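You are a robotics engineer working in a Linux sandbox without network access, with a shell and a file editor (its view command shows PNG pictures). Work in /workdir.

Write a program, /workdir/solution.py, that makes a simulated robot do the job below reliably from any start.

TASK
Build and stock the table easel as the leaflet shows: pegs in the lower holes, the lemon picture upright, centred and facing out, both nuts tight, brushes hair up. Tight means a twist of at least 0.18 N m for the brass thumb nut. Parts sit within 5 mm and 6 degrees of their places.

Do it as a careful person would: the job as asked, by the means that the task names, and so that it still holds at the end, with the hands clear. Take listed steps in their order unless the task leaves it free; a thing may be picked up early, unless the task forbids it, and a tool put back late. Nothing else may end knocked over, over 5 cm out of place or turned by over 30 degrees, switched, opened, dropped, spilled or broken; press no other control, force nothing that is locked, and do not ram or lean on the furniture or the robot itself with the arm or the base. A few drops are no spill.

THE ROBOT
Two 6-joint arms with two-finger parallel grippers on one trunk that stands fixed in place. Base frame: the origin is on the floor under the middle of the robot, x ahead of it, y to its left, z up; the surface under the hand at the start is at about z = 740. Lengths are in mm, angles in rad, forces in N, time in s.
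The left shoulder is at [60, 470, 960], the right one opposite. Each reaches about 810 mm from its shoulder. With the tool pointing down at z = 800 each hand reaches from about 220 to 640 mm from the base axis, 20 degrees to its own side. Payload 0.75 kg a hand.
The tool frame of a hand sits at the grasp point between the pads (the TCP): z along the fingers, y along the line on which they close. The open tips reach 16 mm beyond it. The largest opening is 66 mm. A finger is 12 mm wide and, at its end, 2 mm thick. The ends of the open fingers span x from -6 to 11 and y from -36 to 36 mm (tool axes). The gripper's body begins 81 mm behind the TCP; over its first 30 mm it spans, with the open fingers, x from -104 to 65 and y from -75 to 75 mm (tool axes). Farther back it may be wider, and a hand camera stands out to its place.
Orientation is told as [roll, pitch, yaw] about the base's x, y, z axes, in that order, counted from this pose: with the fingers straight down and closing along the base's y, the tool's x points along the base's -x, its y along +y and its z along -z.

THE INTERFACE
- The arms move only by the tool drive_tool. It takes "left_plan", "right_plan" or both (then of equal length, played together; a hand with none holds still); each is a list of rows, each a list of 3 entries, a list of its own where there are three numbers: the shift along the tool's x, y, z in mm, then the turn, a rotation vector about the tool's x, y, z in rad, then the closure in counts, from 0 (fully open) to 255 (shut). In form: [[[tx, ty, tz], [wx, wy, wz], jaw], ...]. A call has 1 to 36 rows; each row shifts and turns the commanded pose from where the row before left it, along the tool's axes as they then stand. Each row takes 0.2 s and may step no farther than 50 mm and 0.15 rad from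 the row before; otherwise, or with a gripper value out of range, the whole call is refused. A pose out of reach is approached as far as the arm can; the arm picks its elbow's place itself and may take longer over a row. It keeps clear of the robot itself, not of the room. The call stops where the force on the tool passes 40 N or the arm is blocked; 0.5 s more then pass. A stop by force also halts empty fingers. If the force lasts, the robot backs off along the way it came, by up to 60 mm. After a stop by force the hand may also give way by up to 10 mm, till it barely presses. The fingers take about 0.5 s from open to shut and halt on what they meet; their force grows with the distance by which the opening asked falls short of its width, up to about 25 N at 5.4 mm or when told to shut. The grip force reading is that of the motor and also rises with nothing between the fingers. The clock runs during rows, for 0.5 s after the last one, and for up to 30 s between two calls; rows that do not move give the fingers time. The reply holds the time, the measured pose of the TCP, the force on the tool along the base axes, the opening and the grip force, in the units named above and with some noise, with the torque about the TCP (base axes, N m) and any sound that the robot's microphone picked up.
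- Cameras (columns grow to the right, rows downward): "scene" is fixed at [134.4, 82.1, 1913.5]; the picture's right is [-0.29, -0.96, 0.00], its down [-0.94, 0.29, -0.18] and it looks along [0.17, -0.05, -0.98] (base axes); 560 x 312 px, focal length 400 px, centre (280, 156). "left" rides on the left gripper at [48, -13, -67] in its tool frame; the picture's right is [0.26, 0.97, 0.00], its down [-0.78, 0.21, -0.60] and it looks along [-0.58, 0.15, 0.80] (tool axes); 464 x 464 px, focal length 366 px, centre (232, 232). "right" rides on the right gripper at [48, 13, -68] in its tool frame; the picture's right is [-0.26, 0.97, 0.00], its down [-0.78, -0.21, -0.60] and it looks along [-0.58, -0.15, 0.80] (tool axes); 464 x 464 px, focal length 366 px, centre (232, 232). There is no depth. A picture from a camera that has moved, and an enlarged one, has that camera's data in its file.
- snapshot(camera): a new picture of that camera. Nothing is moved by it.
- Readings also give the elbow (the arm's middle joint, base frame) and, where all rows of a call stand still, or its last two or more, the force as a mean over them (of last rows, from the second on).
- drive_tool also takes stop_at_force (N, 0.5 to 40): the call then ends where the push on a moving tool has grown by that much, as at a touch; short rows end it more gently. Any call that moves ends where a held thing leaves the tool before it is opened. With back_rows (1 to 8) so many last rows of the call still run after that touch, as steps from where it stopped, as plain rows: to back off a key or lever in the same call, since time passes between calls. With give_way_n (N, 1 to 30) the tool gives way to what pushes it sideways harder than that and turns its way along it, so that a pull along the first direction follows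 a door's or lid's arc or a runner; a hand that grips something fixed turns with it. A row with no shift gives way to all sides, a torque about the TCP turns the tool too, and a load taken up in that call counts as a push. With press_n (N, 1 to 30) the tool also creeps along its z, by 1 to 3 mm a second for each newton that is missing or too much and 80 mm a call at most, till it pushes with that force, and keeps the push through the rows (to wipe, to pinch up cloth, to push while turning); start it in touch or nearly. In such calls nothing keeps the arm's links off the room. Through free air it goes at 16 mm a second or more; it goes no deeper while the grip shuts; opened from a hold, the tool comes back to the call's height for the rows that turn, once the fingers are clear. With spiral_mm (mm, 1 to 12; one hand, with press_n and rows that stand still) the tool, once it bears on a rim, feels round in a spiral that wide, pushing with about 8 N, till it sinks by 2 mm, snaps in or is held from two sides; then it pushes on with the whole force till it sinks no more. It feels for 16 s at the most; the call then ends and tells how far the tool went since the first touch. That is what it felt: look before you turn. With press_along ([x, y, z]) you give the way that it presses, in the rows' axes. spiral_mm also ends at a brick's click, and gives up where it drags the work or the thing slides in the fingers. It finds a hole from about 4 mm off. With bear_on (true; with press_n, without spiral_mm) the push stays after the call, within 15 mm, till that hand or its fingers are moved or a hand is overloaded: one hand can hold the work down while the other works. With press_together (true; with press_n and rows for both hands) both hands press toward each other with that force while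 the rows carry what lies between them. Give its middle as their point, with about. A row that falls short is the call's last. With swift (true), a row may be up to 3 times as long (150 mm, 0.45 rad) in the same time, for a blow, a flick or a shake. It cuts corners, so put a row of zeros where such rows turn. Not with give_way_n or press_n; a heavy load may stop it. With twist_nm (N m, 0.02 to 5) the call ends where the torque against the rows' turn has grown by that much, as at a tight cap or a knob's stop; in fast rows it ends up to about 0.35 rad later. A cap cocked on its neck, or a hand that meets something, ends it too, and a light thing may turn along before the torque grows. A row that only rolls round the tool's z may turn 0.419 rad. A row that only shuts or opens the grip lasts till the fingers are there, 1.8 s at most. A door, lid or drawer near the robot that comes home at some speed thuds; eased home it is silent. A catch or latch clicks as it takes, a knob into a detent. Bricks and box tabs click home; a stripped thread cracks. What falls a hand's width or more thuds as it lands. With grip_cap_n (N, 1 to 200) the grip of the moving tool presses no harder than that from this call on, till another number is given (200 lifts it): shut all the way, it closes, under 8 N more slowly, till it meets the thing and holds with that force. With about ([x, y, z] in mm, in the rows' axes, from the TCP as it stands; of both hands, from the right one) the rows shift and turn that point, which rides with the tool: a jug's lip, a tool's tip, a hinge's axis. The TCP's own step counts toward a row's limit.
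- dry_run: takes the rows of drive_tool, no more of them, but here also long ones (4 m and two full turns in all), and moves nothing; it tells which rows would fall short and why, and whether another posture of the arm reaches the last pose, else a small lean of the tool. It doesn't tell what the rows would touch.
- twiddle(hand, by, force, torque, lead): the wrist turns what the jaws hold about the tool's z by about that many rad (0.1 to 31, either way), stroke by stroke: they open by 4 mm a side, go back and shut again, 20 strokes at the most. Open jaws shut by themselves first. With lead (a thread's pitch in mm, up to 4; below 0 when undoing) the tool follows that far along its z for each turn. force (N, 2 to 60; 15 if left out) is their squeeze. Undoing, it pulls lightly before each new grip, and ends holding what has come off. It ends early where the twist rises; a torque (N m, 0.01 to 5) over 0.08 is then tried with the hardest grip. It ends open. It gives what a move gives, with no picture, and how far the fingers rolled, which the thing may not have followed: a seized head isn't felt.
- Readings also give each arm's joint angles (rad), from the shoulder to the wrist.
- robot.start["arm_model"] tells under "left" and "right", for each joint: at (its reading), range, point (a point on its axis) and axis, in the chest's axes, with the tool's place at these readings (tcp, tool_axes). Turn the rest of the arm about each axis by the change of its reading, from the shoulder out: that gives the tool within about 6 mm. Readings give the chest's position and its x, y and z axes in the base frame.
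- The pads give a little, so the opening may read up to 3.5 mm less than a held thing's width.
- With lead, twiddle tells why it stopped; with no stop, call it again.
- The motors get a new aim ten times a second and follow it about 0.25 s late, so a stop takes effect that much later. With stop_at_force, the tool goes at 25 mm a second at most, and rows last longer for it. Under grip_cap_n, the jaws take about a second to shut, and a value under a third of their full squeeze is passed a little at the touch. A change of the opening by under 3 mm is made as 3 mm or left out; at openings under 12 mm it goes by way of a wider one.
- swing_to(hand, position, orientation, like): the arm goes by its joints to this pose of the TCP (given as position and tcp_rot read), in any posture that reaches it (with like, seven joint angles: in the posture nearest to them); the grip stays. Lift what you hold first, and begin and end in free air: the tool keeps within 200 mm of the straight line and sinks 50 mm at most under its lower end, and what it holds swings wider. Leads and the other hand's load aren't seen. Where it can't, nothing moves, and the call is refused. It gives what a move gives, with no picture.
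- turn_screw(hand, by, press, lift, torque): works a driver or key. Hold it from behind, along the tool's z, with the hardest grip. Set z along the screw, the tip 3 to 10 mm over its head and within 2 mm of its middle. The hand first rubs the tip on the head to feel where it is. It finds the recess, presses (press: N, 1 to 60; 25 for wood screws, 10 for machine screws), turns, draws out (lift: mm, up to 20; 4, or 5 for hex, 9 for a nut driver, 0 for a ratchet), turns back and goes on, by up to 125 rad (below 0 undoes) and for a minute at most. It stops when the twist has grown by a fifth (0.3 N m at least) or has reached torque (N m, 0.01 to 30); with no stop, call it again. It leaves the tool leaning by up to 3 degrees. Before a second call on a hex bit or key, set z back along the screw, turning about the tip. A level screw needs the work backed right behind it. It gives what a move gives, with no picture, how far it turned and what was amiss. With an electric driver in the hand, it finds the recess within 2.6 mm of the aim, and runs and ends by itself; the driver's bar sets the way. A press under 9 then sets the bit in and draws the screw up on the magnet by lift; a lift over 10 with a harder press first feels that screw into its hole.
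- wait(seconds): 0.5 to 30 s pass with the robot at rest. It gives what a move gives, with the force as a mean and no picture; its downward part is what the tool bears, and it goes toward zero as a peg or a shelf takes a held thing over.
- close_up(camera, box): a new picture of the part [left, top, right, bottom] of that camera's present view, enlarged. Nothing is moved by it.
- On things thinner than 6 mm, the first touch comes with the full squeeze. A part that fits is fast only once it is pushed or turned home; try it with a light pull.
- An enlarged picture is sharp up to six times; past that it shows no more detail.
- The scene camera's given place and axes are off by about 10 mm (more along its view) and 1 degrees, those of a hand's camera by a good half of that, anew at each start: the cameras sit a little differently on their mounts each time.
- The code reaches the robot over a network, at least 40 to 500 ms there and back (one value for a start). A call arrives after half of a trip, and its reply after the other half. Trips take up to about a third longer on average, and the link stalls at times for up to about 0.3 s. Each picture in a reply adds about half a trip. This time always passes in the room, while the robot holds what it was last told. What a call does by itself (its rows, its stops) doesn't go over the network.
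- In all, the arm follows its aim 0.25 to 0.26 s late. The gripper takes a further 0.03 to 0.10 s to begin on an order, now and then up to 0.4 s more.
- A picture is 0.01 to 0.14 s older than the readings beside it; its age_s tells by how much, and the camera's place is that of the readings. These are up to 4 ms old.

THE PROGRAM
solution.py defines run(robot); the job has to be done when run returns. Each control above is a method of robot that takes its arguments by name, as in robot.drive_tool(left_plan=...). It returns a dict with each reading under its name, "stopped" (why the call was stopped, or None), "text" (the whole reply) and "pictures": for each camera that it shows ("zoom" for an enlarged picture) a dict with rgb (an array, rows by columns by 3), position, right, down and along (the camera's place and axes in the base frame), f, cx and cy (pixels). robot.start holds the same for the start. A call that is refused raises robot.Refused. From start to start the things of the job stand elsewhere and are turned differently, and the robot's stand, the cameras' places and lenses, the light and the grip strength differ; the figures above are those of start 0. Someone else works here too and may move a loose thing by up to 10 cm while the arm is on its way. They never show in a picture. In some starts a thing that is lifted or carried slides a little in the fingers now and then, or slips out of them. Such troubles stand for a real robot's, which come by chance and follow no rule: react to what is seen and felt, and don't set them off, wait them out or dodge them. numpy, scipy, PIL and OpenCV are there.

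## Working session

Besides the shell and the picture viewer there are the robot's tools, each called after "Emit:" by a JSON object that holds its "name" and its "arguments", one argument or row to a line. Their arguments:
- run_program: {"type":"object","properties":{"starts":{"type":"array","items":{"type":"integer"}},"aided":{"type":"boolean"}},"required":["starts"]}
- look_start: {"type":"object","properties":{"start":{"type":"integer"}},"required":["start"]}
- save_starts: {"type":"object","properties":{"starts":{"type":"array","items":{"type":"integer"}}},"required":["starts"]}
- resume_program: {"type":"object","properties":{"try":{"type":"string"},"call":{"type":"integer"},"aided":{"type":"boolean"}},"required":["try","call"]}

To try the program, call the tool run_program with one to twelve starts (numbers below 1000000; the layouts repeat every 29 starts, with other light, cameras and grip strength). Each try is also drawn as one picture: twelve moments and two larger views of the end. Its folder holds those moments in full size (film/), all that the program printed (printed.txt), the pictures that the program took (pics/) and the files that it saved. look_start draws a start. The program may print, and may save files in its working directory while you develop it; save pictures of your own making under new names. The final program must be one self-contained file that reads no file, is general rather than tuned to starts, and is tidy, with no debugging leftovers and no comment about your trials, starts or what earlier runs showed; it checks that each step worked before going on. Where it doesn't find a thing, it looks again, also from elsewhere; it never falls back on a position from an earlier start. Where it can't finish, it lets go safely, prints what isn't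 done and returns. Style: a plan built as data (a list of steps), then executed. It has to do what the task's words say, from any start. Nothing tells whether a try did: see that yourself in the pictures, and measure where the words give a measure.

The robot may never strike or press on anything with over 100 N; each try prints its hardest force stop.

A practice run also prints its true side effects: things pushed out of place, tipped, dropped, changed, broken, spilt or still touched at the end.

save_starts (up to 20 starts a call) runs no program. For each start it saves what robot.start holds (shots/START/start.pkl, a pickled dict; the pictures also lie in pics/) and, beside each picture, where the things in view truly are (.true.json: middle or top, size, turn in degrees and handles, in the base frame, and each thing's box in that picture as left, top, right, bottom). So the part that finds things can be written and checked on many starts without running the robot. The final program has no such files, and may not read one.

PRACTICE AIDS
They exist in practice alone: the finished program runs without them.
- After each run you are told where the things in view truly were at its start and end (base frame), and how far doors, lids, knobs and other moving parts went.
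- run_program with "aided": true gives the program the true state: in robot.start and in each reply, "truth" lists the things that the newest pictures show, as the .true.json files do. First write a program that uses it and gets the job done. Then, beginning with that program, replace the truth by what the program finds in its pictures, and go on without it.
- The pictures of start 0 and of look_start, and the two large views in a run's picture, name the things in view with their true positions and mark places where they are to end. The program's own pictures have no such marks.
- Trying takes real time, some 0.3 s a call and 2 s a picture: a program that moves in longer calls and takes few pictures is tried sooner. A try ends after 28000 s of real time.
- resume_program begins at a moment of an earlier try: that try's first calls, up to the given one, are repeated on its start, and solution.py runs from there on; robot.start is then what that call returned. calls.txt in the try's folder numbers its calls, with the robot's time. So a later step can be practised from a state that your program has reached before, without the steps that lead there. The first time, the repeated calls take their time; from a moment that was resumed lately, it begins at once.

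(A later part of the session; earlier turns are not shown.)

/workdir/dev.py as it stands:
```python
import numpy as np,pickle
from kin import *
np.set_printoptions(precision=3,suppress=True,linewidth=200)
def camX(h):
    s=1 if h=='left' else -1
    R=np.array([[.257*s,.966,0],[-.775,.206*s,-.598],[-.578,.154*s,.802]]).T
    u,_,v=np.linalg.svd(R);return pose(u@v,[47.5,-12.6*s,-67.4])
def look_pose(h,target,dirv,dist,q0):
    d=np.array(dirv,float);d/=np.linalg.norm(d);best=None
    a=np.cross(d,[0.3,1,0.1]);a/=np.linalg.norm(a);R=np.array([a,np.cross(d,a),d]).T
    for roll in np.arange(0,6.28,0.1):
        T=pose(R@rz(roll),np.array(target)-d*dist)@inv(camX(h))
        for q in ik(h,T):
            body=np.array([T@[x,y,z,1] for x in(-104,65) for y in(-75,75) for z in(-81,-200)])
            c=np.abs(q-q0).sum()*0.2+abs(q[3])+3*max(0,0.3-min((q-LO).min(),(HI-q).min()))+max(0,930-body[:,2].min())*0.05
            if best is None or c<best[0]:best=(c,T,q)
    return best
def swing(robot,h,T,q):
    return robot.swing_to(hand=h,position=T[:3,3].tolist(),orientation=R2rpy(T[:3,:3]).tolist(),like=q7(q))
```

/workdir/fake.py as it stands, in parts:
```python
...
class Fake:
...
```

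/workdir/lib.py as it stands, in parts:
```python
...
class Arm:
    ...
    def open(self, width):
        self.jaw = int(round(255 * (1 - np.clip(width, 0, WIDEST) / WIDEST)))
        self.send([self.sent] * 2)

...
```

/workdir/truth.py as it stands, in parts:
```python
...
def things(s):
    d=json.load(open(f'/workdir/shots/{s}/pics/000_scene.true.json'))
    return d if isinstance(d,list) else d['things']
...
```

```bash
cd /workdir; cat src/c_vision.py src/d_belief.py
```

```text
# ---------------------------------------------------------------- fitting models to pictures

def tone(rgb):
    """Brightness and two hues, all as logarithms, so that a camera's gains only shift them."""
    level = np.log(np.asarray(rgb, np.float32) + 12)
    red, green, blue = np.moveaxis(level, -1, 0)
    return np.stack([level.mean(-1) * 0.6, red - green, (red + green) / 2 - blue], -1)


class Picture:
    """An image with its lens and the camera that took it."""

    def __init__(self, camera, rgb, focal, centre):
        self.camera, self.rgb, self.focal, self.centre = camera, rgb, focal, np.array(centre) - 0.5
        self.size = np.array(rgb.shape[1::-1])
        self.blurred, self.colours = {}, None

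    def pixels(self, points):
        return points[..., :2] / np.maximum(points[..., 2:], 1e-3) * self.focal + self.centre

    def rays(self, pixels):
        return unit(np.c_[(pixels - self.centre) / self.focal, np.ones(len(pixels))])

    def holds(self, pixels, margin=0):
        return ((pixels > margin) & (pixels < self.size - 1 - margin)).all(-1)

    def sample(self, pixels, blur=1):
        if blur not in self.blurred:
            self.blurred[blur] = cv2.GaussianBlur(self.rgb.astype(np.float32), (0, 0), 0.8 * blur)
        pixels = pixels.astype(np.float32)
        return cv2.remap(self.blurred[blur], pixels[..., 0], pixels[..., 1], cv2.INTER_LINEAR,
                         borderMode=cv2.BORDER_REPLICATE)


def cast(origin, rays, placed):
    """Depth, colour and index of the placed shape that each ray meets first."""
    depth, colour, who = np.full(len(rays), 1e6), np.full((len(rays), 3), np.nan), np.full(len(rays), -1)
    for k, (shape, T) in enumerate(placed):
        middle = move(T, shape.middle) - origin
        near = np.flatnonzero(middle @ middle - (rays @ middle) ** 2 < shape.radius ** 2)
        if not len(near):
            continue
        start, along = (origin - T[:3, 3]) @ T[:3, :3], rays[near] @ T[:3, :3]
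        for solid in shape.solids:
            middle = solid.middle - start
            close = middle @ middle - (along @ middle) ** 2 < solid.radius ** 2
            if not close.any():
                continue
            entry, leave, face = solid.span(start, along[close])
            shade = 0.68 + 0.32 * (solid.normals[face] @ T[2, :3])
            for hole in solid.holes:
                first, last, _ = hole.span(start, along[close])
                through = (first <= entry + 0.01) & (last > entry)
                entry, shade = np.where(through, last, entry), np.where(through, 0.35, shade)
            met = (entry < leave - 0.01) & (entry > 0) & (entry < depth[near[close]])
            i = near[close][met]
            depth[i], colour[i], who[i] = entry[met], np.outer(shade[met], COLOURS[solid.colour]), k
    return depth, colour, who


@dataclass
class Outline:
    """Points on a shape's visible edges: where they should show, and how they move with its pose."""
    pixels: np.ndarray
    across: np.ndarray
    contrast: np.ndarray
    slopes: np.ndarray
    scale: float


def outline(picture, C, shape, T, others, count=240):
    """The outline of a shape at T among others, seen from C; None where too little of it shows."""
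    local = inv(C) @ T
    eye, edges = inv(local)[:3, 3], []
    for solid in shape.solids:
        facing = np.sum((eye - solid.edges[:, :1]) * solid.faces, 2) > 0
        edges.append(solid.edges[(facing[:, 0] != facing[:, 1]) | (facing.all(1) & solid.sharp)])
        edges += [hole.edges[hole.sharp] for hole in solid.holes]
    edges = np.vstack(edges)
    lengths = norm(edges[:, 1] - edges[:, 0])
    run = (np.arange(8 * count) + 0.5) / (8 * count) * lengths.sum()
    ends = np.cumsum(lengths)
    k = np.searchsorted(ends, run)
    along = (edges[k, 1] - edges[k, 0]) / lengths[k, None]
    points = edges[k, 1] - along * (ends[k] - run)[:, None]
    seen = move(local, points)
    pixels = picture.pixels(seen)
    tangent = picture.pixels(move(local, points + 0.1 * along)) - pixels
    i = np.flatnonzero((seen[:, 2] > 15) & picture.holds(pixels, 4) & (norm(tangent) * seen[:, 2] > 0.025 * picture.focal))
    i = i[np.sort(np.unique(np.floor(pixels[i] / 2) @ (1, 4096), return_index=True)[1])]
    if len(i) < 10:
        return None
    i = i[np.unique(np.linspace(0, len(i) - 1, 2 * count).astype(int))]
    points, seen, pixels, across = points[i], seen[i], pixels[i], unit(tangent[i])[:, ::-1] * (1, -1)
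    rays = picture.rays(np.vstack([pixels - 1.2 * across, pixels + 1.2 * across])) @ C[:3, :3].T
    placed = [(shape, T)] + others
    depth, colour, who = (a.reshape(2, len(i), -1) for a in cast(C[:3, 3], rays, placed))
    beyond, leeway = depth[..., 0] - norm(seen), 1.5 + 6 * norm(seen) / picture.focal
    contrast = tone(colour[1]) - tone(colour[0])
    machine = np.array([other.colour == 'black' for other, _ in placed] + [False])[who[..., 0]]
    keep = ((beyond.min(0) > -leeway) & (np.abs(beyond).min(0) < leeway) & (who == 0).any(0)[:, 0]
            & ~(norm(contrast) < 0.07) & ~machine.any(0))
    if keep.sum() < 10:
        return None
    pull = np.c_[across, -np.sum(across * seen[:, :2], 1) / seen[:, 2]] * picture.focal / seen[:, 2:] @ local[:3, :3]
    return Outline(pixels[keep], across[keep], unit(contrast[keep]), np.c_[pull, np.cross(points, pull)][keep],
                   picture.focal / np.median(seen[keep, 2]))


def responses(picture, line, reach, step=1):
    """Across each point of an outline: how well the picture shows its contrast there, and any contrast."""
    offsets = step * np.arange(-reach - 1, reach + 2)[None, :, None] * line.across[:, None]
    sideways = 1.5 * step * line.across[:, None, ::-1] * (1, -1)
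    profile = sum(picture.sample(line.pixels[:, None] + offsets + k * sideways, step) for k in (-1, 0, 1)) / 3
    tones = tone(profile)
    change = (tones[:, 2:] - tones[:, :-2]) / 2
    match = np.sum(change * line.contrast[:, None], 2)
    score = np.where(np.isnan(match), 0.7 * norm(change), np.maximum(match, 0) ** 2 / (norm(change) + 1e-6))
    return score, norm(profile[:, 2:] - profile[:, :-2])


def find_edges(picture, line, reach):
    """How many pixels off each point its edge is found, and how clearly."""
    score, raw = responses(picture, line, reach)
    offsets, rows = np.arange(-reach, reach + 1), np.arange(len(score))
    inner, peaks = score[:, 1:-1], np.zeros_like(score)
    peaks[:, 1:-1] = inner * ((inner >= score[:, :-2]) & (inner > score[:, 2:]))
    k = (np.sqrt(np.minimum(peaks, 0.12)) * np.exp(-0.5 * (offsets / (0.8 * reach)) ** 2)).argmax(1)
    clarity = np.clip((peaks[rows, k] - 0.008) / 0.025, 0, 1)
    k = np.clip(k, 2, len(offsets) - 3)
    k = k + np.stack([raw[rows, k - 1], raw[rows, k], raw[rows, k + 1]]).argmax(0) - 1
    a, b, c = raw[rows, k - 1], raw[rows, k], raw[rows, k + 1]
    return offsets[k] + np.clip((a - c) / (2 * np.minimum(a - 2 * b + c, -1e-6)), -1, 1), clarity


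DRAWS = np.random.default_rng(0).standard_normal((2400, 6))


def search(picture, line, spread):
    """The step, within a spread of poses, that lays an outline best on the picture's edges."""
    thin = slice(None, None, len(line.pixels) // 120 + 1)
    line = Outline(line.pixels[thin], line.across[thin], line.contrast[thin], line.slopes[thin], line.scale)
    J, prior = line.slopes, np.linalg.inv(spread)
    sway = np.sqrt(np.sum(J @ spread * J, 1).max())
    if sway < 1.2:
        return np.zeros(6)
    step = int(sway / 10) + 1
    reach = int(3.5 * sway / step) + 4
    score = np.minimum(responses(picture, line, reach, step)[0] / 0.05, 1)
    steps = DRAWS @ np.linalg.cholesky(spread).T * np.linspace(0, 1.5, len(DRAWS))[:, None] ** 0.3
    for width in np.geomspace(max(sway / step / 2.5, 1), 0.7, 4):
        smooth = gaussian_filter1d(score, width, axis=1) * (1 + width / 1.5) ** 0.7
        at = np.clip(np.rint(steps @ J.T / step).astype(int) + reach, 0, 2 * reach)
        merit = 40 * smooth[np.arange(len(J)), at].mean(1) - 0.5 * np.sum(steps @ prior * steps, 1)
        best = steps[np.argsort(-merit)[:24]]
        narrower = np.linalg.inv(prior + 3 * J.T @ J / len(J) / (width * step) ** 2)
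        steps = np.vstack([best, np.repeat(best, 50, 0) + DRAWS[:1200] @ np.linalg.cholesky(narrower).T * 0.7])
    return best[0]


@dataclass
class Fit:
    """A pose found in a picture, the share of its outline that was seen there, and what that tells."""
    T: np.ndarray
    quality: float
    support: int
    information: np.ndarray


def fit(picture, C, shape, T, others, spread):
    """Fits a shape, believed to be at T with that covariance, to a picture; None if it doesn't show."""
    line = outline(picture, C, shape, T, others)
    if line is None:
        return None
    prior, step = np.linalg.inv(spread), search(picture, line, spread)
    for reach in (5, 4, 3):
        line = outline(picture, C, shape, nudge(T, step), others)
        if line is None:
            return None
        error, clarity = find_edges(picture, line, reach)
        J, more = line.slopes, np.zeros(6)
        grain = np.hypot(0.4, 0.12 * line.scale)
        share = min(30 / len(J), 0.5) / grain ** 2
        for width in np.linspace(reach / 2, max(reach / 4, 1.5 * grain), 4):
            weight = share * clarity / (1 + ((error - J @ more) / width) ** 2) ** 2
            information = J.T @ (J * weight[:, None])
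            more = np.linalg.solve(information + prior, J.T @ (weight * error) - prior @ step)
        step = step + more
        if reach < 5 and np.abs(J @ more).max() < 0.4:
            break
    good = (clarity > 0.3) & (np.abs(error - J @ more) < 2 * grain)
    return Fit(nudge(T, step), good.mean(), int(good.sum()), information)


# ---------------------------------------------------------------- what is believed of the world

class Filter:
    """The joint covariance of all small errors. Its members keep the best guesses themselves."""
    SIZE = 180

    def __init__(self):
        self.P, self.members, self.used = np.zeros((self.SIZE, self.SIZE)), [], 0

    def enrol(self, member, count):
        member.slot = slice(self.used, self.used + count)
        self.used += count
        self.members.append(member)

    def reset(self, slot, covariance):
        self.P[slot], self.P[:, slot] = 0, 0
        self.P[slot, slot] = covariance

    def spread(self, G):
        return G @ self.P @ G.T + np.diag([0.04] * 3 + [0.0004] * 3) ** 2

    def correct(self, G, step):
        change = self.P @ G.T @ np.linalg.solve(self.spread(G), step)
        for member in self.members:
            member.absorb(change[member.slot])

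    def narrowed(self, G, information):
        link = self.P @ G.T
        P = self.P - link @ np.linalg.solve(np.eye(6) + information @ self.spread(G), information) @ link.T
        return (P + P.T) / 2


class Frame:
    """A pose that is known roughly, in the base frame or riding on a parent."""

    def __init__(self, belief, name):
        self.belief, self.name, self.parent, self.local = belief, name, None, None
        belief.enrol(self, 6)

    @property
    def T(self):
        return self.local if self.parent is None else self.parent.T @ self.local

    def absorb(self, change):
        if self.local is not None:
            self.local = nudge(self.local, change)

    def slopes(self):
        """Its twist in the base frame for each error that the filter holds."""
        J = np.zeros((6, Filter.SIZE)) if self.parent is None else self.parent.slopes()
        J[:, self.slot] = adjoint(self.T)
        return J

    def covariance(self, sigmas, pivot):
        """That of shifts and turns along the base axes about a point, told in its own axes."""
        A = adjoint(inv(self.T) @ shift(pivot))
        return A @ np.diag(np.square(sigmas)) @ A.T

    def put(self, T, sigmas, parent=None, pivot=None):
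        self.parent, self.local = parent, T if parent is None else inv(parent.T) @ T
        self.belief.reset(self.slot, self.covariance(sigmas, T[:3, 3] if pivot is None else pivot))

    def loosen(self, sigmas, pivot):
        self.belief.P[self.slot, self.slot] += self.covariance(sigmas, pivot)


def doubt(shifted, turned_by):
    return np.array([shifted] * 3 + [turned_by] * 3)


def flat_doubt(shifted, turned_by):
    return np.array([shifted, shifted, 0.15, 0.001, 0.001, turned_by])


def relative(frame, to):
    """How the filter's errors move a frame, in its own axes, as seen from another."""
    return adjoint(inv(frame.T)) @ (frame.slopes() - to.slopes())


class Thing(Frame):
    """A thing of the job or near it; until it is found it has no pose."""

    def __init__(self, belief, name, kind):
        super().__init__(belief, name)
        self.kind, self.shape = kind, SHAPES[kind]

    @property
    def found(self):
        return self.local is not None and (not isinstance(self.parent, Thing) or self.parent.found)

    @property
    def middle(self):
        return move(self.T, self.shape.middle)


class Joints:
    """An arm's true angles: the readings plus a fixed error, one that drifts with posture, and rounding."""
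    FIXED, DRIFT, ROUNDING = np.array([0.02, 0.01, 0.012, 0.045, 0.03, 0.04]), 0.0018, 0.0005

    def __init__(self, belief, side, reading):
        self.belief, self.side, self.reading, self.errors = belief, side, reading, np.zeros((3, 6))
        belief.enrol(self, 18)
        belief.reset(self.slot, np.diag(np.r_[self.FIXED, [self.DRIFT] * 6, [self.ROUNDING] * 6] ** 2))

    @property
    def q(self):
        return self.reading + self.errors.sum(0)

    @property
    def T(self):
        return forward(self.side, self.q)

    def absorb(self, change):
        self.errors += change.reshape(3, 6)

    def slopes(self):
        J = np.zeros((6, Filter.SIZE))
        J[:, self.slot] = np.tile(screws(self.side, self.q), 3)
        return J

    def moved(self, reading):
        kept = np.exp(-norm(reading - self.reading) / 0.6)
        keep, P = np.repeat([1, kept, 0], 6), self.belief.P
        P[self.slot] *= keep[:, None]
        P[:, self.slot] *= keep
        P[self.slot, self.slot] += np.diag(np.repeat([0, self.DRIFT, self.ROUNDING], 6) ** 2 * (1 - keep ** 2))
        self.errors *= keep.reshape(3, 6)
        self.reading = reading
```

```bash
cd /workdir; cat src/e_arm.py src/f_world.py; cat src/z_dev.py build.py fake.py truth.py
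```

```text
# ---------------------------------------------------------------- driving an arm

def joint_reading(reply, name):
    return np.delete(np.array(reply[name + '_joint angles'], float), 2)


def told_pose(shot):
    u, _, v = np.linalg.svd(np.array([shot['right'], shot['down'], shot['along']]).T)
    return pose(u @ v, shot['position'])


def hand_spheres(side):
    """Points with radii that cover a gripper and, apart from it, one finger."""
    def cover(pieces):
        skins = [Solid(points).skin(spacing) for points, spacing, _ in pieces]
        return np.vstack([np.c_[skin, np.full(len(skin), piece[2])] for skin, piece in zip(skins, pieces)])
    return (cover([(piece, 16, 4) for piece in hand_pieces(side)]),
            cover([(FINGER_TIP, 5, 0), (FINGER_ROOT, 11, 1.5)]))


class Arm:
    """An arm with its gripper and camera. It offsets each command by the joints' sag and friction."""
    PARKED = np.array([-0.9, -0.5, 1.7, 0.0, 1.5, 0.0])
    MASSES = ((1, 0.8, (20, 0, 200)), (2, 0.7, (0, 0, 160)), (5, 0.9, (0, 0, 90)))
    SOFTNESS = np.array([0, 2.75, 2.55, 9, 4.5, 0]) / 1000
    FRICTION = np.array([4, 12, 6.5, 4, 4, 5]) / 1000

    def __init__(self, world, name):
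        self.world, self.name, self.side = world, name, SIDES[name]
        start = world.robot.start
        self.joints = Joints(world.belief, self.side, joint_reading(start, name))
        self.camera = Frame(world.belief, name)
        self.camera.put(told_pose(start['pictures'][name]), doubt(5, 0.008), self.joints)
        self.hand, self.finger = hand_spheres(self.side)
        self.width, self.jaw, self.load = start[name + '_grip_width'], 0, None
        self.way, self.learned, self.sent = np.ones(6, int), np.zeros((2, 6)), None

    @property
    def q(self):
        return self.joints.q

    @property
    def T(self):
        return self.joints.T

    def placed(self, q=None):
        """Its links and fingers as placed shapes."""
        frames = chain(self.side, self.q if q is None else q)
        return ([(UPPER_LINK, frames[1]), (LOWER_LINK, frames[2]), (HANDS[self.side], frames[6])]
                + [(FINGERS[sign], frames[6] @ shift(0, sign * self.width / 2, 0)) for sign in (1, -1)])

    def spheres(self, postures, opening):
        """Centres, for each posture, and radii of spheres that cover the arm."""
        frames, finger = chain(self.side, postures), self.finger + (0, opening / 2, 0, 0)
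        links = [(6, np.vstack([self.hand, finger, finger * (1, -1, 1, 1)])),
                 (2, np.array([(0, 0, z, 46.0) for z in range(0, 301, 30)])),
                 (1, np.array([(0, 0, z, 55.0) for z in range(180, 301, 40)]))]
        centres = [points[:, :3] @ frames[k][:, :3, :3].transpose(0, 2, 1) + frames[k][:, None, :3, 3]
                   for k, points in links]
        return np.concatenate(centres, 1), np.concatenate([points[:, 3] for _, points in links])

    def sag(self, q):
        frames, S, torque = chain(self.side, q), screws(self.side, q), np.zeros(6)
        for k, mass, centre in self.MASSES:
            torque[:k + 1] += 9.8e-3 * mass * (S[:3].T + np.cross(S[3:].T, move(frames[k], centre)))[:k + 1, 2]
        return self.SOFTNESS * torque

    def lag(self, q):
        """How far a command has to lead the joints, the way that they are going."""
        return self.sag(q) + self.FRICTION * self.way + self.learned[(self.way + 1) // 2, range(6)]

    def anchor(self):
        """Makes the commanded pose known by naming it."""
        q = self.joints.reading + self.sag(self.q)
        T = forward(self.side, q)
        try:
            self.world.call('swing_to', hand=self.name, position=T[:3, 3].tolist(), like=np.insert(q, 2, 0).tolist(),
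                            orientation=Rotation.from_matrix(T[:3, :3] @ DOWN).as_euler('xyz').tolist())
        except self.world.robot.Refused:
            pass
        self.sent = q

    def send(self, commands, **options):
        rows, last = [], forward(self.side, self.sent)
        for T in forward(self.side, np.array(commands)):
            step = gap(last, T)
            parts = int(max(norm(step[:3]) / 49, norm(step[3:]) / 0.148)) + 1
            for here in [nudge(last, step * (k + 1) / parts) for k in range(parts)]:
                row, last = gap(last, here), here
                rows.append([row[:3].tolist(), row[3:].tolist(), self.jaw])
        self.sent = commands[-1]
        for k in range(0, len(rows), 36):
            stopped = self.world.call('drive_tool', **{self.name + '_plan': rows[k:k + 36]}, **options)['stopped']
            if stopped:
                self.anchor()
                raise Trouble(f'the {self.name} arm was stopped: {stopped}')

    def follow(self, path, pace=35.0, touching=False):
        """Goes through the postures of a path, by at most pace mm a row."""
        path = np.vstack([self.q, path])
        tools, turns = forward(self.side, path), np.abs(np.diff(path, axis=0))
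        strides = np.maximum(norm(np.diff(tools[:, :3, 3], axis=0)), 260 * norm(turns))
        run = np.r_[0, np.cumsum(strides + 1e-6)]
        for count in itertools.count(1):
            ramp = np.minimum(np.minimum(np.arange(count) + 1, count - np.arange(count)), max(1, pace / 8))
            if run[-1] * ramp.max() / ramp.sum() <= pace:
                break
        stops = np.r_[0, np.cumsum(ramp)] / ramp.sum() * run[-1]
        postures = np.array([np.interp(stops, run, column) for column in path.T]).T
        commands = []
        for q, change in zip(postures, np.diff(postures, axis=0)[[0, *range(count)]]):
            self.way = np.where(np.abs(change) > 0.0004 / count, np.sign(change), self.way).astype(int)
            commands.append(q - self.joints.errors[:2].sum(0) + self.lag(q))
        self.send(commands + commands[-1:])
        excess = self.sent - self.joints.reading - self.lag(self.q)
        if np.abs(excess).max() > 0.09:
            self.anchor()
            raise Trouble(f'the {self.name} arm did not get where it was sent')
        if not touching:
            used = (self.way + 1) // 2, range(6)
            self.learned[used] = np.clip(self.learned[used] + excess * (0.8 if run[-1] < 40 else 0.4), -0.014, 0.014)

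    def go(self, T, pace=12.0, touching=False):
        """Takes the tool to a pose in a straight line."""
        path = inverse(self.side, between(self.T, T))[1:]
        if slack(path).min() < -0.09 or np.abs(np.diff(np.vstack([self.q, path]), axis=0)).max() > 0.5:
            raise Trouble(f'the {self.name} arm cannot go straight there')
        self.follow(path, pace, touching)

    def off_by(self, T):
        step = gap(self.T, T)
        return max(norm(step[:3]), 80 * norm(step[3:]))

    def settle(self, T, within=1.0):
        """Goes to a pose and corrects until the readings agree."""
        for _ in range(5):
            if self.off_by(T) > within:
                self.go(T)

    def open(self, width):
        self.jaw = int(round(255 * (1 - np.clip(width, 0, WIDEST) / WIDEST)))
        self.send([self.sent] * 2)

    def shut(self, force):
        self.jaw = 255
        self.send([self.sent] * 5, grip_cap_n=force)


# ---------------------------------------------------------------- the world: looking and keeping clear

THINGS = {'base': 'base', 'leaflet': 'leaflet', 'canvas': 'canvas', 'holder': 'holder', 'rack': 'rack',
          'ledge': 'ledge', 'upright 1': 'upright', 'upright 2': 'upright', 'rail': 'rail', 'clamp': 'clamp',
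          'cup': 'cup', 'yellow pot': 'yellow pot', 'green pot': 'green pot', 'red brush': 'red brush',
          'blue brush': 'blue brush', 'nut 1': 'nut', 'nut 2': 'nut', 'peg 1': 'peg', 'peg 2': 'peg'}
PLATFORM = Shape([Solid(box((-200, 170), (-900, 900), (600, 845)))]
                 + [Solid(box((-20, 140), (y - 80, y + 80), (845, 1010))) for y in (-470, 470)])
UNSEEN = Shape([Solid(box((200, 1100), (-900, 900), (TABLE_Z, TABLE_Z + 160)))])


class World:
    """The robot, the things on the table and what the pictures tell of them."""

    def __init__(self, robot):
        self.robot, self.belief, self.random = robot, Filter(), np.random.default_rng(0)
        self.arms = [Arm(self, name) for name in SIDES]
        self.things = {name: Thing(self.belief, name, kind) for name, kind in THINGS.items()}
        self.scene = Frame(self.belief, 'scene')
        self.scene.put(told_pose(robot.start['pictures']['scene']), [8, 8, 14] + [0.015] * 3)
        self.lenses = {name: Picture(None, shot['rgb'], shot['f'], (shot['cx'], shot['cy']))
                       for name, shot in robot.start['pictures'].items()}
        self.surveyed = False

    def __getitem__(self, name):
        return self.things[name]

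    def other(self, arm):
        return self.arms[arm is self.arms[0]]

    def call(self, control, **arguments):
        reply = getattr(self.robot, control)(**arguments)
        for arm in self.arms:
            if arm.name + '_joint angles' in reply:
                reading, arm.width = joint_reading(reply, arm.name), reply[arm.name + '_grip_width']
                if arm.name + '_plan' in arguments or np.abs(reading - arm.joints.reading).max() > 1e-4:
                    arm.joints.moved(reading)
        return reply

    def placed(self, without=()):
        return [(thing.shape, thing.T) for thing in self.things.values() if thing.found and thing not in without]

    def backdrop(self, without=()):
        """All that a camera may see."""
        return self.placed(without) + [(TABLE, np.eye(4))] + [part for arm in self.arms for part in arm.placed()]

    def window(self, camera, C, points):
        """The part of a camera's view, as left, top, right and bottom, that shows some points enlarged."""
        lens = self.lenses[camera.name]
        pixels = np.clip(lens.pixels(move(inv(C), points)), 0, lens.size)
        share = np.clip(((np.ptp(pixels, axis=0) + 16) / lens.size).max(), 1 / 6 if camera is self.scene else 1 / 4, 1)
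        corner = np.clip((pixels.min(0) + pixels.max(0) - share * lens.size) / 2, 0, (1 - share) * lens.size)
        return np.rint(np.r_[corner, corner + share * lens.size]).astype(int).tolist()

    def shoot(self, camera, window=None):
        if window is None or window[2] - window[0] > 0.8 * self.lenses[camera.name].size[0]:
            shot = self.call('snapshot', camera=camera.name)['pictures'][camera.name]
        else:
            shot = self.call('close_up', camera=camera.name, box=window)['pictures']['zoom']
        return Picture(camera, shot['rgb'], shot['f'], (shot['cx'], shot['cy']))

    def measure(self, picture, thing, least=0.55):
        """Corrects the belief by a thing's edges in a picture. True if seen, False if missed, None if hidden."""
        for again in (True, True, False):
            G = relative(thing, picture.camera)
            found = fit(picture, picture.camera.T, thing.shape, thing.T, self.backdrop([thing]), self.belief.spread(G))
            if found is None:
                return None
            if found.quality < least or found.support < 12:
                return False if found.support < 25 * found.quality or found.quality < least else None
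            step = gap(thing.T, found.T)
            self.belief.correct(G, step)
            if not again or norm(step[:3]) < 4 and norm(step[3:]) < 0.03:
                self.belief.P = self.belief.narrowed(G, found.information)
                return True

    def look(self, camera, things, points=None):
        """Measures things in a new picture, enlarged around the points if any are given."""
        picture = self.shoot(camera, None if points is None else self.window(camera, camera.T, points))
        return {thing: self.measure(picture, thing) for thing in things if thing.found}

    def obstacles(self, arm, without=()):
        unseen = [] if self.surveyed else [(UNSEEN, np.eye(4))]
        return self.placed([arm.load, *without]) + self.other(arm).placed() + [(PLATFORM, np.eye(4))] + unseen


def clearance(points, radii, obstacles, most=30.0):
    """For each set of spheres, its least distance from the table and the obstacles, up to a most."""
    least = np.minimum((points[..., 2] - radii).min(1) - TABLE_Z, most)
    low, high = (points - radii[:, None]).min(1) - most, (points + radii[:, None]).max(1) + most
    for shape, T in obstacles:
        corners = move(T, box(*zip(shape.low, shape.high)))
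        sets = np.flatnonzero(((low < corners.max(0)) & (high > corners.min(0))).all(1) & (least > -3))
        local = (points[sets] - T[:3, 3]) @ T[:3, :3]
        i, j = np.nonzero(np.maximum(shape.low - local, local - shape.high).max(2) - radii < least[sets, None])
        if len(i):
            distance = np.min([solid.distance(local[i, j]) for solid in shape.solids], 0)
            np.minimum.at(least, sets[i], distance - radii[j])
    return least


def arm_clearance(arm, postures, obstacles, opening=None, laden=False):
    """The clearance of an arm, and of its load if laden, in each posture."""
    points, radii = arm.spheres(postures, arm.width if opening is None else opening)
    if laden and arm.load:
        skin, tools = move(arm.load.local, SKINS[arm.load.kind]), forward(arm.side, postures)
        points = np.concatenate([points, skin @ tools[:, :3, :3].transpose(0, 2, 1) + tools[:, None, :3, 3]], 1)
        radii = np.r_[radii, np.zeros(len(skin))]
    return clearance(points, radii, obstacles)


SKINS = {kind: shape.skin(max(6, shape.radius / 10)) for kind, shape in SHAPES.items()}
KEPT_UPRIGHT = ('cup', 'yellow pot', 'green pot')


def route(arm, goal, margin=18.0):
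    """Postures that take an arm to a goal posture clear of everything, by way of random ones if need be."""
    world, start = arm.world, arm.q
    obstacles, weights = world.obstacles(arm), np.array([550, 500, 400, 130, 220, 110])
    ends = arm_clearance(arm, np.array([start, goal]), obstacles, laden=True) - 1.5

    def lean(postures):
        if arm.load is None or arm.load.kind not in KEPT_UPRIGHT:
            return np.zeros(len(postures))
        return angle_between((forward(arm.side, postures) @ arm.load.local)[:, :3, 2], Z)

    def passable(postures):
        room = [end + 0.08 * norm((postures - q) * weights) for end, q in zip(ends, (start, goal))]
        return ((arm_clearance(arm, postures, obstacles, laden=True) >= np.minimum(np.minimum(*room), margin))
                & (lean(postures) < lean(np.array([start, goal])).max() + 0.5))

    def leg(a, b):
        return np.linspace(a, b, int(norm((b - a) * weights) / 18) + 2)

    nodes, verdicts = np.array([start, goal]), {}
    for spread in (0, 0.4, 0.6, 1, 1, 1.5, 2):
        share = np.clip(world.random.uniform(-0.3, 1.3, (60 if spread else 0, 1)), 0, 1)
        extra = start + share * (goal - start) + spread * (
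            world.random.normal(0, (0.2, 0.25, 0.3, 0.35, 0.3, 0.35), (len(share), 6)) - (0, 0.3, 0, 0, 0, 0))
        extra = extra[slack(extra) > 0]
        nodes = np.vstack([nodes, extra[passable(extra)]]) if len(extra) else nodes
        lengths = norm((nodes[:, None] - nodes) * weights) + 120
        for (i, j), passed in verdicts.items():
            lengths[i, j] = lengths[j, i] = lengths[i, j] if passed else np.inf
        for _ in range(60):
            before = dijkstra(lengths, indices=1, return_predecessors=True)[1]
            if before[0] < 0:
                break
            way = [0]
            while way[-1] != 1:
                way.append(before[way[-1]])
            for i, j in zip(way, way[1:]):
                if (i, j) not in verdicts:
                    verdicts[i, j] = passable(leg(nodes[i], nodes[j])).all()
                if not verdicts[i, j]:
                    lengths[i, j] = lengths[j, i] = np.inf
                    break
            else:
                return [leg(nodes[i], nodes[j]) for i, j in zip(way, way[1:])]
    raise Trouble(f'no way was found for the {arm.name} arm')


def travel(arm, goal):
    if np.abs(goal - arm.q).max() > 0.02:
        for leg in route(arm, goal):
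            arm.follow(leg[1:], 30.0 if arm.load else 40.0)


def park(*arms):
    for arm in arms:
        travel(arm, Arm.PARKED)


import pickle
def run(robot):
    w=World(robot)
    for arm in w.arms:arm.anchor()
    park(*w.arms)
    r=robot.snapshot(camera='scene');print(list(r.keys())[:6]);truth=r['truth'];small=r['pictures']['scene']
    p=w.panorama()
    pickle.dump(dict(rgb=p.rgb,f=p.focal,c=p.centre+.5,truth=truth,start=robot.start,q=[a.joints.reading for a in w.arms]),open('pan.pkl','wb'))
    print([(t['centre'],t['size'],t['yaw']) for t in truth if t['name']=='leaflet'])
import glob,sys
def text(dev=False):
    s=''.join(open(f).read() for f in sorted(glob.glob('/workdir/src/[a-y]_*.py')))
    return s+(open('/workdir/src/z_dev.py').read() if dev else '')
if __name__=='__main__':
    open('/workdir/lib.py','w').write(text(False))
    if len(sys.argv)>1:open('/workdir/solution.py','w').write(text(sys.argv[1]=='dev'))
import pickle,numpy as np,cv2
class Fake:
    Refused=Exception
    def __init__(s,n):
        D=pickle.load(open(f'/workdir/runs/013_start{n}/pan.pkl','rb'));s.start=dict(D['start']);s.truth=D['truth'];s.D=D;s.n=0
        for h,q in zip(('left','right'),D['q']):s.q=D['q']
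        rgb=D['rgb'].astype(np.float32);ref=cv2.resize(s.start['pictures']['scene']['rgb'],rgb.shape[1::-1]).astype(np.float32)
        for i in range(3):
            for j in range(3):
                sl=np.s_[312*i:312*i+312,[0,558,1119][j]:[558,1119,1680][j]];rgb[sl]*=np.median((ref[sl].mean(2)+1)/(rgb[sl].mean(2)+1))
        s.big=np.clip(rgb,0,255).astype('uint8');s.small=cv2.resize(s.big,(560,312),interpolation=cv2.INTER_AREA)
    def snapshot(s,camera): return dict(pictures={'scene':dict(rgb=s.small,f=s.D['f']/3,cx=280,cy=156)})
    def close_up(s,camera,box):
        s.n+=1;l,t,r,b=box;return dict(pictures={'zoom':dict(rgb=np.ascontiguousarray(s.big[3*t:3*b,3*l:3*r]),f=s.D['f'],cx=840-3*l,cy=468-3*t)})
def overlay(w,pic,scale=1,things=None):
    import lib
    im=cv2.resize(pic.rgb,None,fx=scale,fy=scale,interpolation=cv2.INTER_CUBIC)
    for t in things or w.things.values():
        if not t.found:continue
        O=lib.outline(pic,pic.camera.T,t.shape,t.T,w.backdrop([t]))
        if O is None:continue
        for x,y in((O.pixels+.5)*scale).astype(int):im[y,x]=(255,0,255)
    return im
import json
def things(s):
    d=json.load(open(f'/workdir/shots/{s}/pics/000_scene.true.json'))
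    return d if isinstance(d,list) else d['things']
if __name__=='__main__':
    import sys
    for t in things(int(sys.argv[1])): print(t['name'],t['centre'],t['yaw'],end=' | ')
```

View /workdir/start0/pics/000_scene.png

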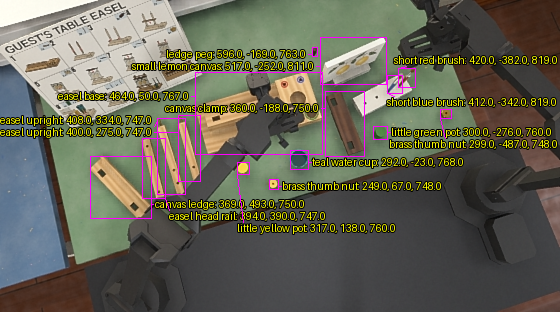

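```bash
cd /workdir; ls runs v | head -120; cat /tmp/leaf.py; python3 -c "
import json
d=json.load(open('shots/0/pics/000_scene.true.json'))
for t in (d if isinstance(d,list) else d['things']): print(t)
"
```

```text
runs:
002_start1
003_start1
004_start0
005_start0
006_start0
006_start1
006_start4
007_start0
007_start1
007_start4
008_start0
008_start1
008_start4
009_start0
010_start1
011_start1
012_start1
013_start11
013_start12
013_start14
013_start15
013_start16
013_start2
013_start3
013_start9

v:
a.png
b.png
c.png
d.png
g00_0.png
g00_1.png
g00_2.png
g00_3.png
g00_4.png
g01_0.png
g01_1.png
g02_0.png
g02_1.png
g03_0.png
g03_1.png
g04_0.png
g04_1.png
g05_0.png
g05_1.png
g06_0.png
g06_1.png
g07_0.png
g07_1.png
g08_0.png
g08_1.png
g09_0.png
g09_1.png
g10_0.png
g10_1.png
g11_0.png
g11_1.png
g12_0.png
g12_1.png
g13_0.png
g13_1.png
g14_0.png
g14_1.png
g15_0.png
g15_1.png
g16_0.png
g16_1.png
g17_0.png
g17_1.png
g18_0.png
g18_1.png
g19_0.png
g19_1.png
g20_0.png
g20_1.png
k0.png
k1.png
k2.png
k3.png
import sys;sys.path.insert(0,'/workdir')
from lib import *
from fake import *
from truth import things
np.set_printoptions(precision=1,suppress=True,linewidth=220)
base={3:(514,100),9:(514,150),16:(514,200),15:(614,50),2:(514,100),11:(564,50),12:(464,-50),14:(514,150)}
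corn={16:[(175,690-468),(381,657-468),(115,557-468),(361,520-468)],3:[(344,99),(458,171),None,(505,58)],9:[(1117-840,348),(1196-840,224),(1003-840,238),(1133-840,127)],15:[(1053-840,575-468),(1233-840,597-468),None,None]}
cols={}
for n in base:
    R=Fake(n);w=World(R);w.surveyed=True
    for a,q in zip(w.arms,R.q):a.joints.moved(q)
    pic=Picture(w.scene,R.big,R.D['f'],(840,468));w['base'].put(shift(*base[n],740),flat_doubt(.5,.003));print(n,w.measure(pic,w['base']),end=' ')
    used=set()
    for t in things(n):
        k={'easel upright':'upright','ledge peg':'peg','canvas ledge':'ledge','small lemon canvas':'canvas','canvas clamp':'clamp','easel head rail':'rail','teal water cup':'cup','little yellow pot':'yellow pot','little green pot':'green pot','short red brush':'red brush','short blue brush':'blue brush','brass thumb nut':'nut','peg holder':'rack'}.get(t['name'])
        if not k:continue
        th=[x for x in w.things.values() if x.kind==k and not x.found][0]
        T=shift(t['centre'])@turn(Z,np.radians(t['yaw']+90))@(turn(Y,np.pi/2) if k=='upright' else np.eye(4))@shift(-th.shape.middle)
        th.put(T,flat_doubt(.5,.008),pivot=t['centre'])
    print([t.name for t in w.things.values() if t.found and not w.measure(pic,t)])
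    C=w.scene.T
    if n in corn:
        for uv,z in zip(corn[n],(740,740,1006,1006)):
            if uv:d=C[:3,:3]@pic.rays(np.array([uv])*2.)[0];print('   ',C[:3,3]+d*(z-C[2,3])/d[2]-[*base[n],0],end='')
        print()
    uv=np.mgrid[0:1680:3,0:936:3].reshape(2,-1).T+0.;d,col,who=cast(C[:3,3],pic.rays(uv)@C[:3,:3].T,w.backdrop());P=C[:3,3]+d[:,None]*(pic.rays(uv)@C[:3,:3].T)
    tn=tone(pic.sample(uv[:,None])[:,0]);ct=col/col.sum(1,keepdims=True);tab=None
    for k,c in COLOURS.items():
        m=np.abs(ct-np.array(c)/sum(c)).max(1)<1e-4
        if k=='table':m&=(P[:,0]>350)&(P[:,0]<650)&(abs(P[:,1]-base[n][1])<500);tab=np.median(tn[m],0);cols.setdefault('raw',[]).append(tab)
        if m.sum()>3:cols.setdefault(k,[]).append(np.r_[np.median(tn[m],0)-tab,(np.percentile(tn[m],80,0)-np.percentile(tn[m],20,0))/1.7])
np.set_printoptions(precision=2)
for k,v in cols.items():print(k,np.mean(v,0),np.std(v,0)[:3],tone(COLOURS.get(k,(0,0,0)))-tone(COLOURS['table']))
{'name': 'easel upright', 'centre': [400.0, 275.0, 747.0], 'size': [22.0, 14.0, 261.0], 'yaw': -90.0, 'tilt': 90, 'foot_top_z': [740.0, 754.0], 'box': [178, 115, 200, 181]}
{'name': 'ledge peg', 'centre': [596.0, -169.0, 763.0], 'size': [14.0, 14.0, 46.0], 'yaw': 23.0, 'tilt': 0, 'foot_top_z': [740.0, 786.0], 'box': [312, 47, 317, 56]}
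{'name': 'easel upright', 'centre': [408.0, 334.0, 747.0], 'size': [22.0, 14.0, 261.0], 'yaw': -88.0, 'tilt': 90, 'foot_top_z': [740.0, 754.0], 'box': [157, 118, 185, 194]}
{'name': 'ledge peg', 'centre': [471.0, -458.0, 763.0], 'size': [14.0, 14.0, 46.0], 'yaw': -23.0, 'tilt': 0, 'foot_top_z': [740.0, 786.0]}
{'name': 'canvas ledge', 'centre': [369.0, 493.0, 750.0], 'size': [210.0, 52.0, 21.0], 'yaw': 29.0, 'tilt': 0, 'foot_top_z': [740.0, 761.0], 'box': [90, 156, 151, 218]}
{'name': 'small lemon canvas', 'centre': [517.0, -252.0, 811.0], 'size': [180.0, 16.0, 130.0], 'yaw': -82.0, 'tilt': 0, 'foot_top_z': [746.0, 876.0], 'box': [320, 37, 386, 84]}
{'name': 'canvas clamp', 'centre': [360.0, -188.0, 750.0], 'size': [190.0, 49.0, 20.0], 'yaw': 2.0, 'tilt': 0, 'foot_top_z': [740.0, 760.0], 'box': [325, 91, 364, 156]}
{'name': 'easel head rail', 'centre': [394.0, 390.0, 747.0], 'size': [184.0, 24.0, 14.0], 'yaw': 0.0, 'tilt': 0, 'foot_top_z': [740.0, 754.0], 'box': [142, 138, 165, 198]}
{'name': 'teal water cup', 'centre': [292.0, -23.0, 768.0], 'size': [51.0, 50.0, 56.0], 'yaw': 88.0, 'tilt': 0, 'foot_top_z': [740.0, 796.0], 'box': [290, 150, 308, 169]}
{'name': 'little yellow pot', 'centre': [317.0, 138.0, 760.0], 'size': [32.0, 32.0, 40.0], 'yaw': 114.0, 'tilt': 0, 'foot_top_z': [740.0, 780.0], 'box': [237, 162, 249, 174]}
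{'name': 'little green pot', 'centre': [300.0, -276.0, 760.0], 'size': [32.0, 32.0, 40.0], 'yaw': 164.0, 'tilt': 0, 'foot_top_z': [740.0, 780.0], 'box': [373, 126, 387, 139]}
{'name': 'short red brush', 'centre': [420.0, -382.0, 819.0], 'size': [12.0, 12.0, 150.0], 'yaw': -79.0, 'tilt': 0, 'foot_top_z': [744.0, 894.0], 'box': [398, 68, 415, 87]}
{'name': 'short blue brush', 'centre': [412.0, -342.0, 819.0], 'size': [12.0, 12.0, 150.0], 'yaw': -79.0, 'tilt': 0, 'foot_top_z': [744.0, 894.0], 'box': [387, 75, 402, 93]}
{'name': 'brass thumb nut', 'centre': [249.0, 67.0, 748.0], 'size': [26.0, 26.0, 16.0], 'yaw': -99.0, 'tilt': 0, 'foot_top_z': [740.0, 756.0], 'box': [269, 179, 278, 189]}
{'name': 'brass thumb nut', 'centre': [299.0, -487.0, 748.0], 'size': [26.0, 26.0, 16.0], 'yaw': -147.0, 'tilt': 0, 'foot_top_z': [740.0, 756.0], 'box': [440, 109, 451, 118]}
{'name': 'easel base', 'centre': [464.0, 50.0, 767.0], 'size': [350.0, 150.0, 55.0], 'yaw': -90.0, 'tilt': 0, 'foot_top_z': [740.0, 794.0], 'box': [195, 72, 322, 154]}
```

```bash
cd /workdir; sed -i 's/tn=tone(pic.sample(uv\[:,None\])\[:,0\])/tn=tone(pic.sample(uv.reshape(560,-1,2)).reshape(-1,3))/' /tmp/leaf.py; OMP_NUM_THREADS=1 python3 /tmp/leaf.py
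```

```text
3 True ['cup', 'red brush', 'nut 1', 'nut 2']
    [140.3 471.5 740. ]    [181.1  53.2 740. ]    [ 326.2   62.8 1006. ]
9 True ['cup', 'blue brush', 'nut 1', 'nut 2']
    [135.5 495.6 740. ]    [114.2  82.1 740. ]    [ 282.7  495.8 1006. ]    [ 250.8   71.3 1006. ]
16 True ['red brush']
    [123.1 486.3 740. ]    [120.2  67.8 740. ]    [ 267.9  484.2 1006. ]    [ 266.6   64.8 1006. ]
15 True ['red brush', 'blue brush']
    [ 79.6 516.6 740. ]    [179.8 105.6 740. ]
2 True ['blue brush', 'peg 2']
11 True ['cup', 'yellow pot', 'green pot', 'red brush', 'blue brush', 'nut 1', 'peg 1']
12 True ['red brush', 'blue brush', 'nut 2']
14 True ['blue brush']
raw [ 2.87 -0.1   0.21] [0.04 0.02 0.02] [-1.4   0.23 -0.16]
table [0.   0.   0.   0.08 0.03 0.02] [0. 0. 0.] [0. 0. 0.]
wood [0.1  0.32 0.27 0.15 0.06 0.07] [0.03 0.04 0.03] [0.16 0.46 0.34]
dark [-0.23  0.41  0.19  0.1   0.04  0.05] [0.03 0.02 0.03] [-0.23  0.61  0.26]
white [ 0.2   0.15 -0.07  0.15  0.03  0.08] [0.08 0.02 0.03] [ 0.33  0.27 -0.09]
brass [-0.07  0.28  0.56  0.23  0.07  0.2 ] [0.07 0.1  0.24] [-0.    0.53  1.01]
yellow [0.04 0.25 0.54 0.28 0.1  0.35] [0.1  0.1  0.21] [0.07 0.48 1.18]
green [-0.16 -0.11  0.24  0.17  0.37  0.06] [0.08 0.09 0.05] [-0.2  -0.35  0.27]
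red [-0.1   0.61  0.29  0.11  0.2   0.14] [0.05 0.07 0.06] [-0.2   1.25  0.52]
blue [-0.08  0.03 -0.44  0.13  0.13  0.22] [0.08 0.03 0.06] [-0.08 -0.12 -0.85]
steel [ 0.1   0.13 -0.04  0.11  0.03  0.03] [0.07 0.03 0.03] [ 0.18  0.23 -0.07]
hair [-0.26  0.53  0.55  0.14  0.21  0.34] [0.04 0.06 0.1 ] [-0.27  0.81  0.8 ]
black [-0.4   0.16 -0.11  0.16  0.05  0.07] [0.09 0.01 0.02] [-0.42  0.23 -0.16]
teal [-0.37 -0.39 -0.44  0.23  0.13  0.11] [0.1  0.04 0.03] [-0.11 -0.41 -0.52]
```

```bash
cd /workdir; python3 -c "
from fake import *
import cv2
ims=[cv2.resize(Fake(n).big,(840,468),interpolation=cv2.INTER_AREA) for n in (3,9,15,16)]
cv2.imwrite('v/a.png',np.vstack([np.hstack(ims[:2]),np.hstack(ims[2:])])[...,::-1])"
```

```text
(no output)
```

View /workdir/v/a.png

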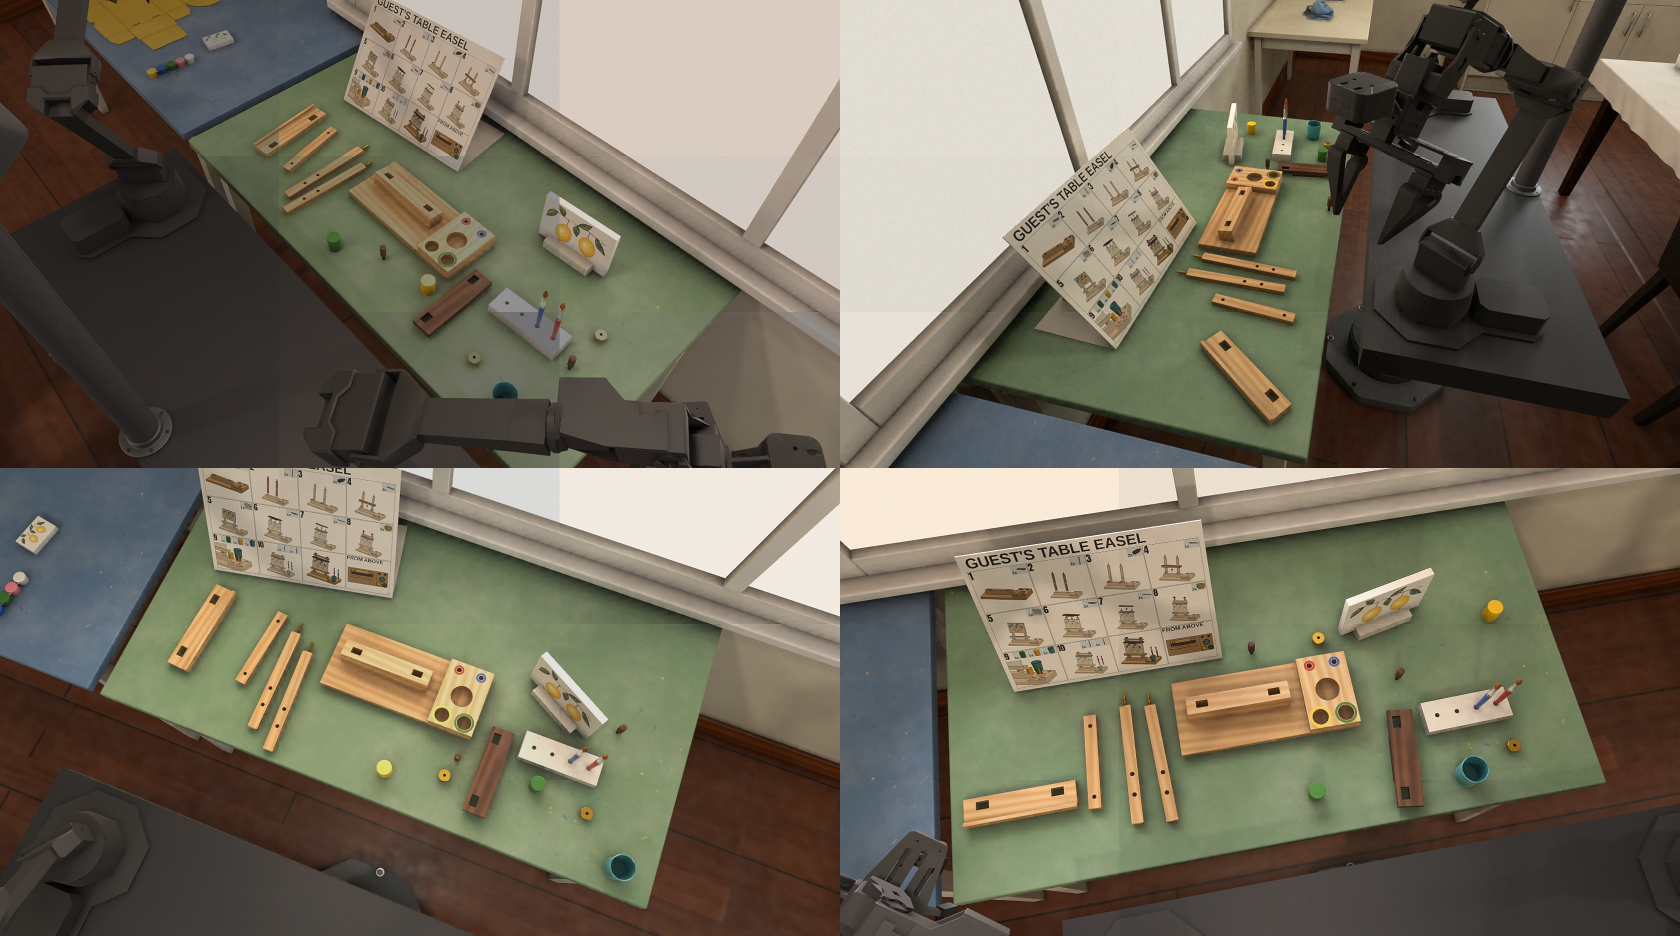

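```bash
cd /workdir; python3 -c "
import pickle,json
D=pickle.load(open('runs/012_start1/geo1.pkl','rb'))
print(type(D),len(D))
d=D[0]
print(d.keys() if isinstance(d,dict) else [type(x) for x in d])
for d in D:
    r=d if isinstance(d,dict) else d[1]
    print({k:(v if not hasattr(v,'shape') else v.shape) for k,v in r.items() if k in('tag','name','hand')}, )
from truth import things
print([[t['yaw'] for t in things(s) if 'canvas' in t['name'] and 'lemon' in t['name']] for s in range(20)])
print(set(t['name'] for s in range(20) for t in things(s)))
for s in range(20):
    print([(t['name'],t['centre'],t['size'],t['yaw']) for t in things(s) if t['name'] in('peg holder','canvas holder','leaflet')],end='')
"; cat t_cal.py
```

```text
<class 'list'> 6
[<class 'numpy.ndarray'>, <class 'dict'>]
{}
{}
{}
{}
{}
{}
[[-82.0], [-87.0], [-54.0], [-87.0], [-85.0], [-96.0], [-61.0], [-73.0], [-94.0], [-79.0], [-126.0], [-115.0], [-89.0], [-124.0], [-82.0], [-121.0], [-78.0], [-55.0], [-96.0], [-60.0]]
{'easel base', 'easel upright', 'short blue brush', 'canvas clamp', 'canvas ledge', 'ledge peg', 'canvas holder', 'short red brush', 'peg holder', 'teal water cup', 'small lemon canvas', 'little yellow pot', 'brass thumb nut', 'little green pot', 'easel head rail'}
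[][('peg holder', [476.0, -251.0, 752.0], [170.0, 60.0, 24.0], -104.0)][('peg holder', [466.0, -263.0, 752.0], [170.0, 60.0, 24.0], -94.0)][][('peg holder', [484.0, -231.0, 752.0], [170.0, 60.0, 24.0], -86.0), ('canvas holder', [578.0, -238.0, 752.0], [120.0, 60.0, 24.0], -85.0)][('peg holder', [502.0, -228.0, 752.0], [170.0, 60.0, 24.0], -109.0)][('peg holder', [472.0, -194.0, 752.0], [170.0, 60.0, 24.0], -104.0)][][('peg holder', [470.0, -353.0, 752.0], [170.0, 60.0, 24.0], -74.0), ('canvas holder', [661.0, -322.0, 752.0], [120.0, 60.0, 24.0], -94.0)][('peg holder', [476.0, -233.0, 752.0], [170.0, 60.0, 24.0], -84.0)][('peg holder', [473.0, -239.0, 752.0], [170.0, 60.0, 24.0], -90.0)][][][('peg holder', [441.0, -278.0, 752.0], [170.0, 60.0, 24.0], -87.0)][][][('peg holder', [430.0, -186.0, 752.0], [170.0, 60.0, 24.0], -89.0)][('peg holder', [481.0, -284.0, 752.0], [170.0, 60.0, 24.0], -80.0)][('peg holder', [437.0, -253.0, 752.0], [170.0, 60.0, 24.0], -87.0), ('canvas holder', [543.0, -179.0, 752.0], [120.0, 60.0, 24.0], -96.0)][('peg holder', [442.0, -306.0, 752.0], [170.0, 60.0, 24.0], -85.0), ('canvas holder', [558.0, -218.0, 752.0], [120.0, 60.0, 24.0], -60.0)]import pickle,time,sys
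from lib import *
from dev import camX
np.set_printoptions(precision=2,suppress=True,linewidth=220)
for run,bb in(('008_start1',(514,100)),('008_start4',(514,100))):
  b,log,_,_=pickle.load(open(f'runs/{run}/cal.pkl','rb'))
  for h in SIDES:
   for first in(0,7,14):
    V=[l for l in log if l[0]==h][first:first+9]
    F=Filter();A=Joints(F,SIDES[h],V[0][1]);cam=Frame(F,h);cam.put(A.T@camX(h),doubt(5,.008),A)
    base=Thing(F,'base','base');base.put(shift(bb[0]+8,bb[1]-12,740),flat_doubt(12,.02));out=[];t=time.time()
    for _,q,e,p in V:
        A.moved(q);pic=Picture(cam,p['rgb'],p['f'],(p['cx'],p['cy']))
        for k in range(3):
            others=[(TABLE,np.eye(4))]+[(FINGERS[s],A.T@shift(0,33*s,0)) for s in(1,-1)]
            G=relative(base,cam);f=fit(pic,cam.T,base.shape,base.T,others,F.spread(G))
            if f is None or f.quality<.4:break
            st=gap(base.T,f.T)
            if k==0:s0=st
            F.correct(G,st)
            if norm(st[:3])<3 and norm(st[3:])<.015:F.P=F.narrowed(G,f.information);break
        out.append('-' if f is None else f'{f.quality:.2f}/{norm(s0[:3]):.1f}')
    print(run,h,*out,'|',np.degrees(A.errors[0]),(cam.local@inv(camX(h)))[:3,3],base.T[:3,3],round(time.time()-t,1))
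```

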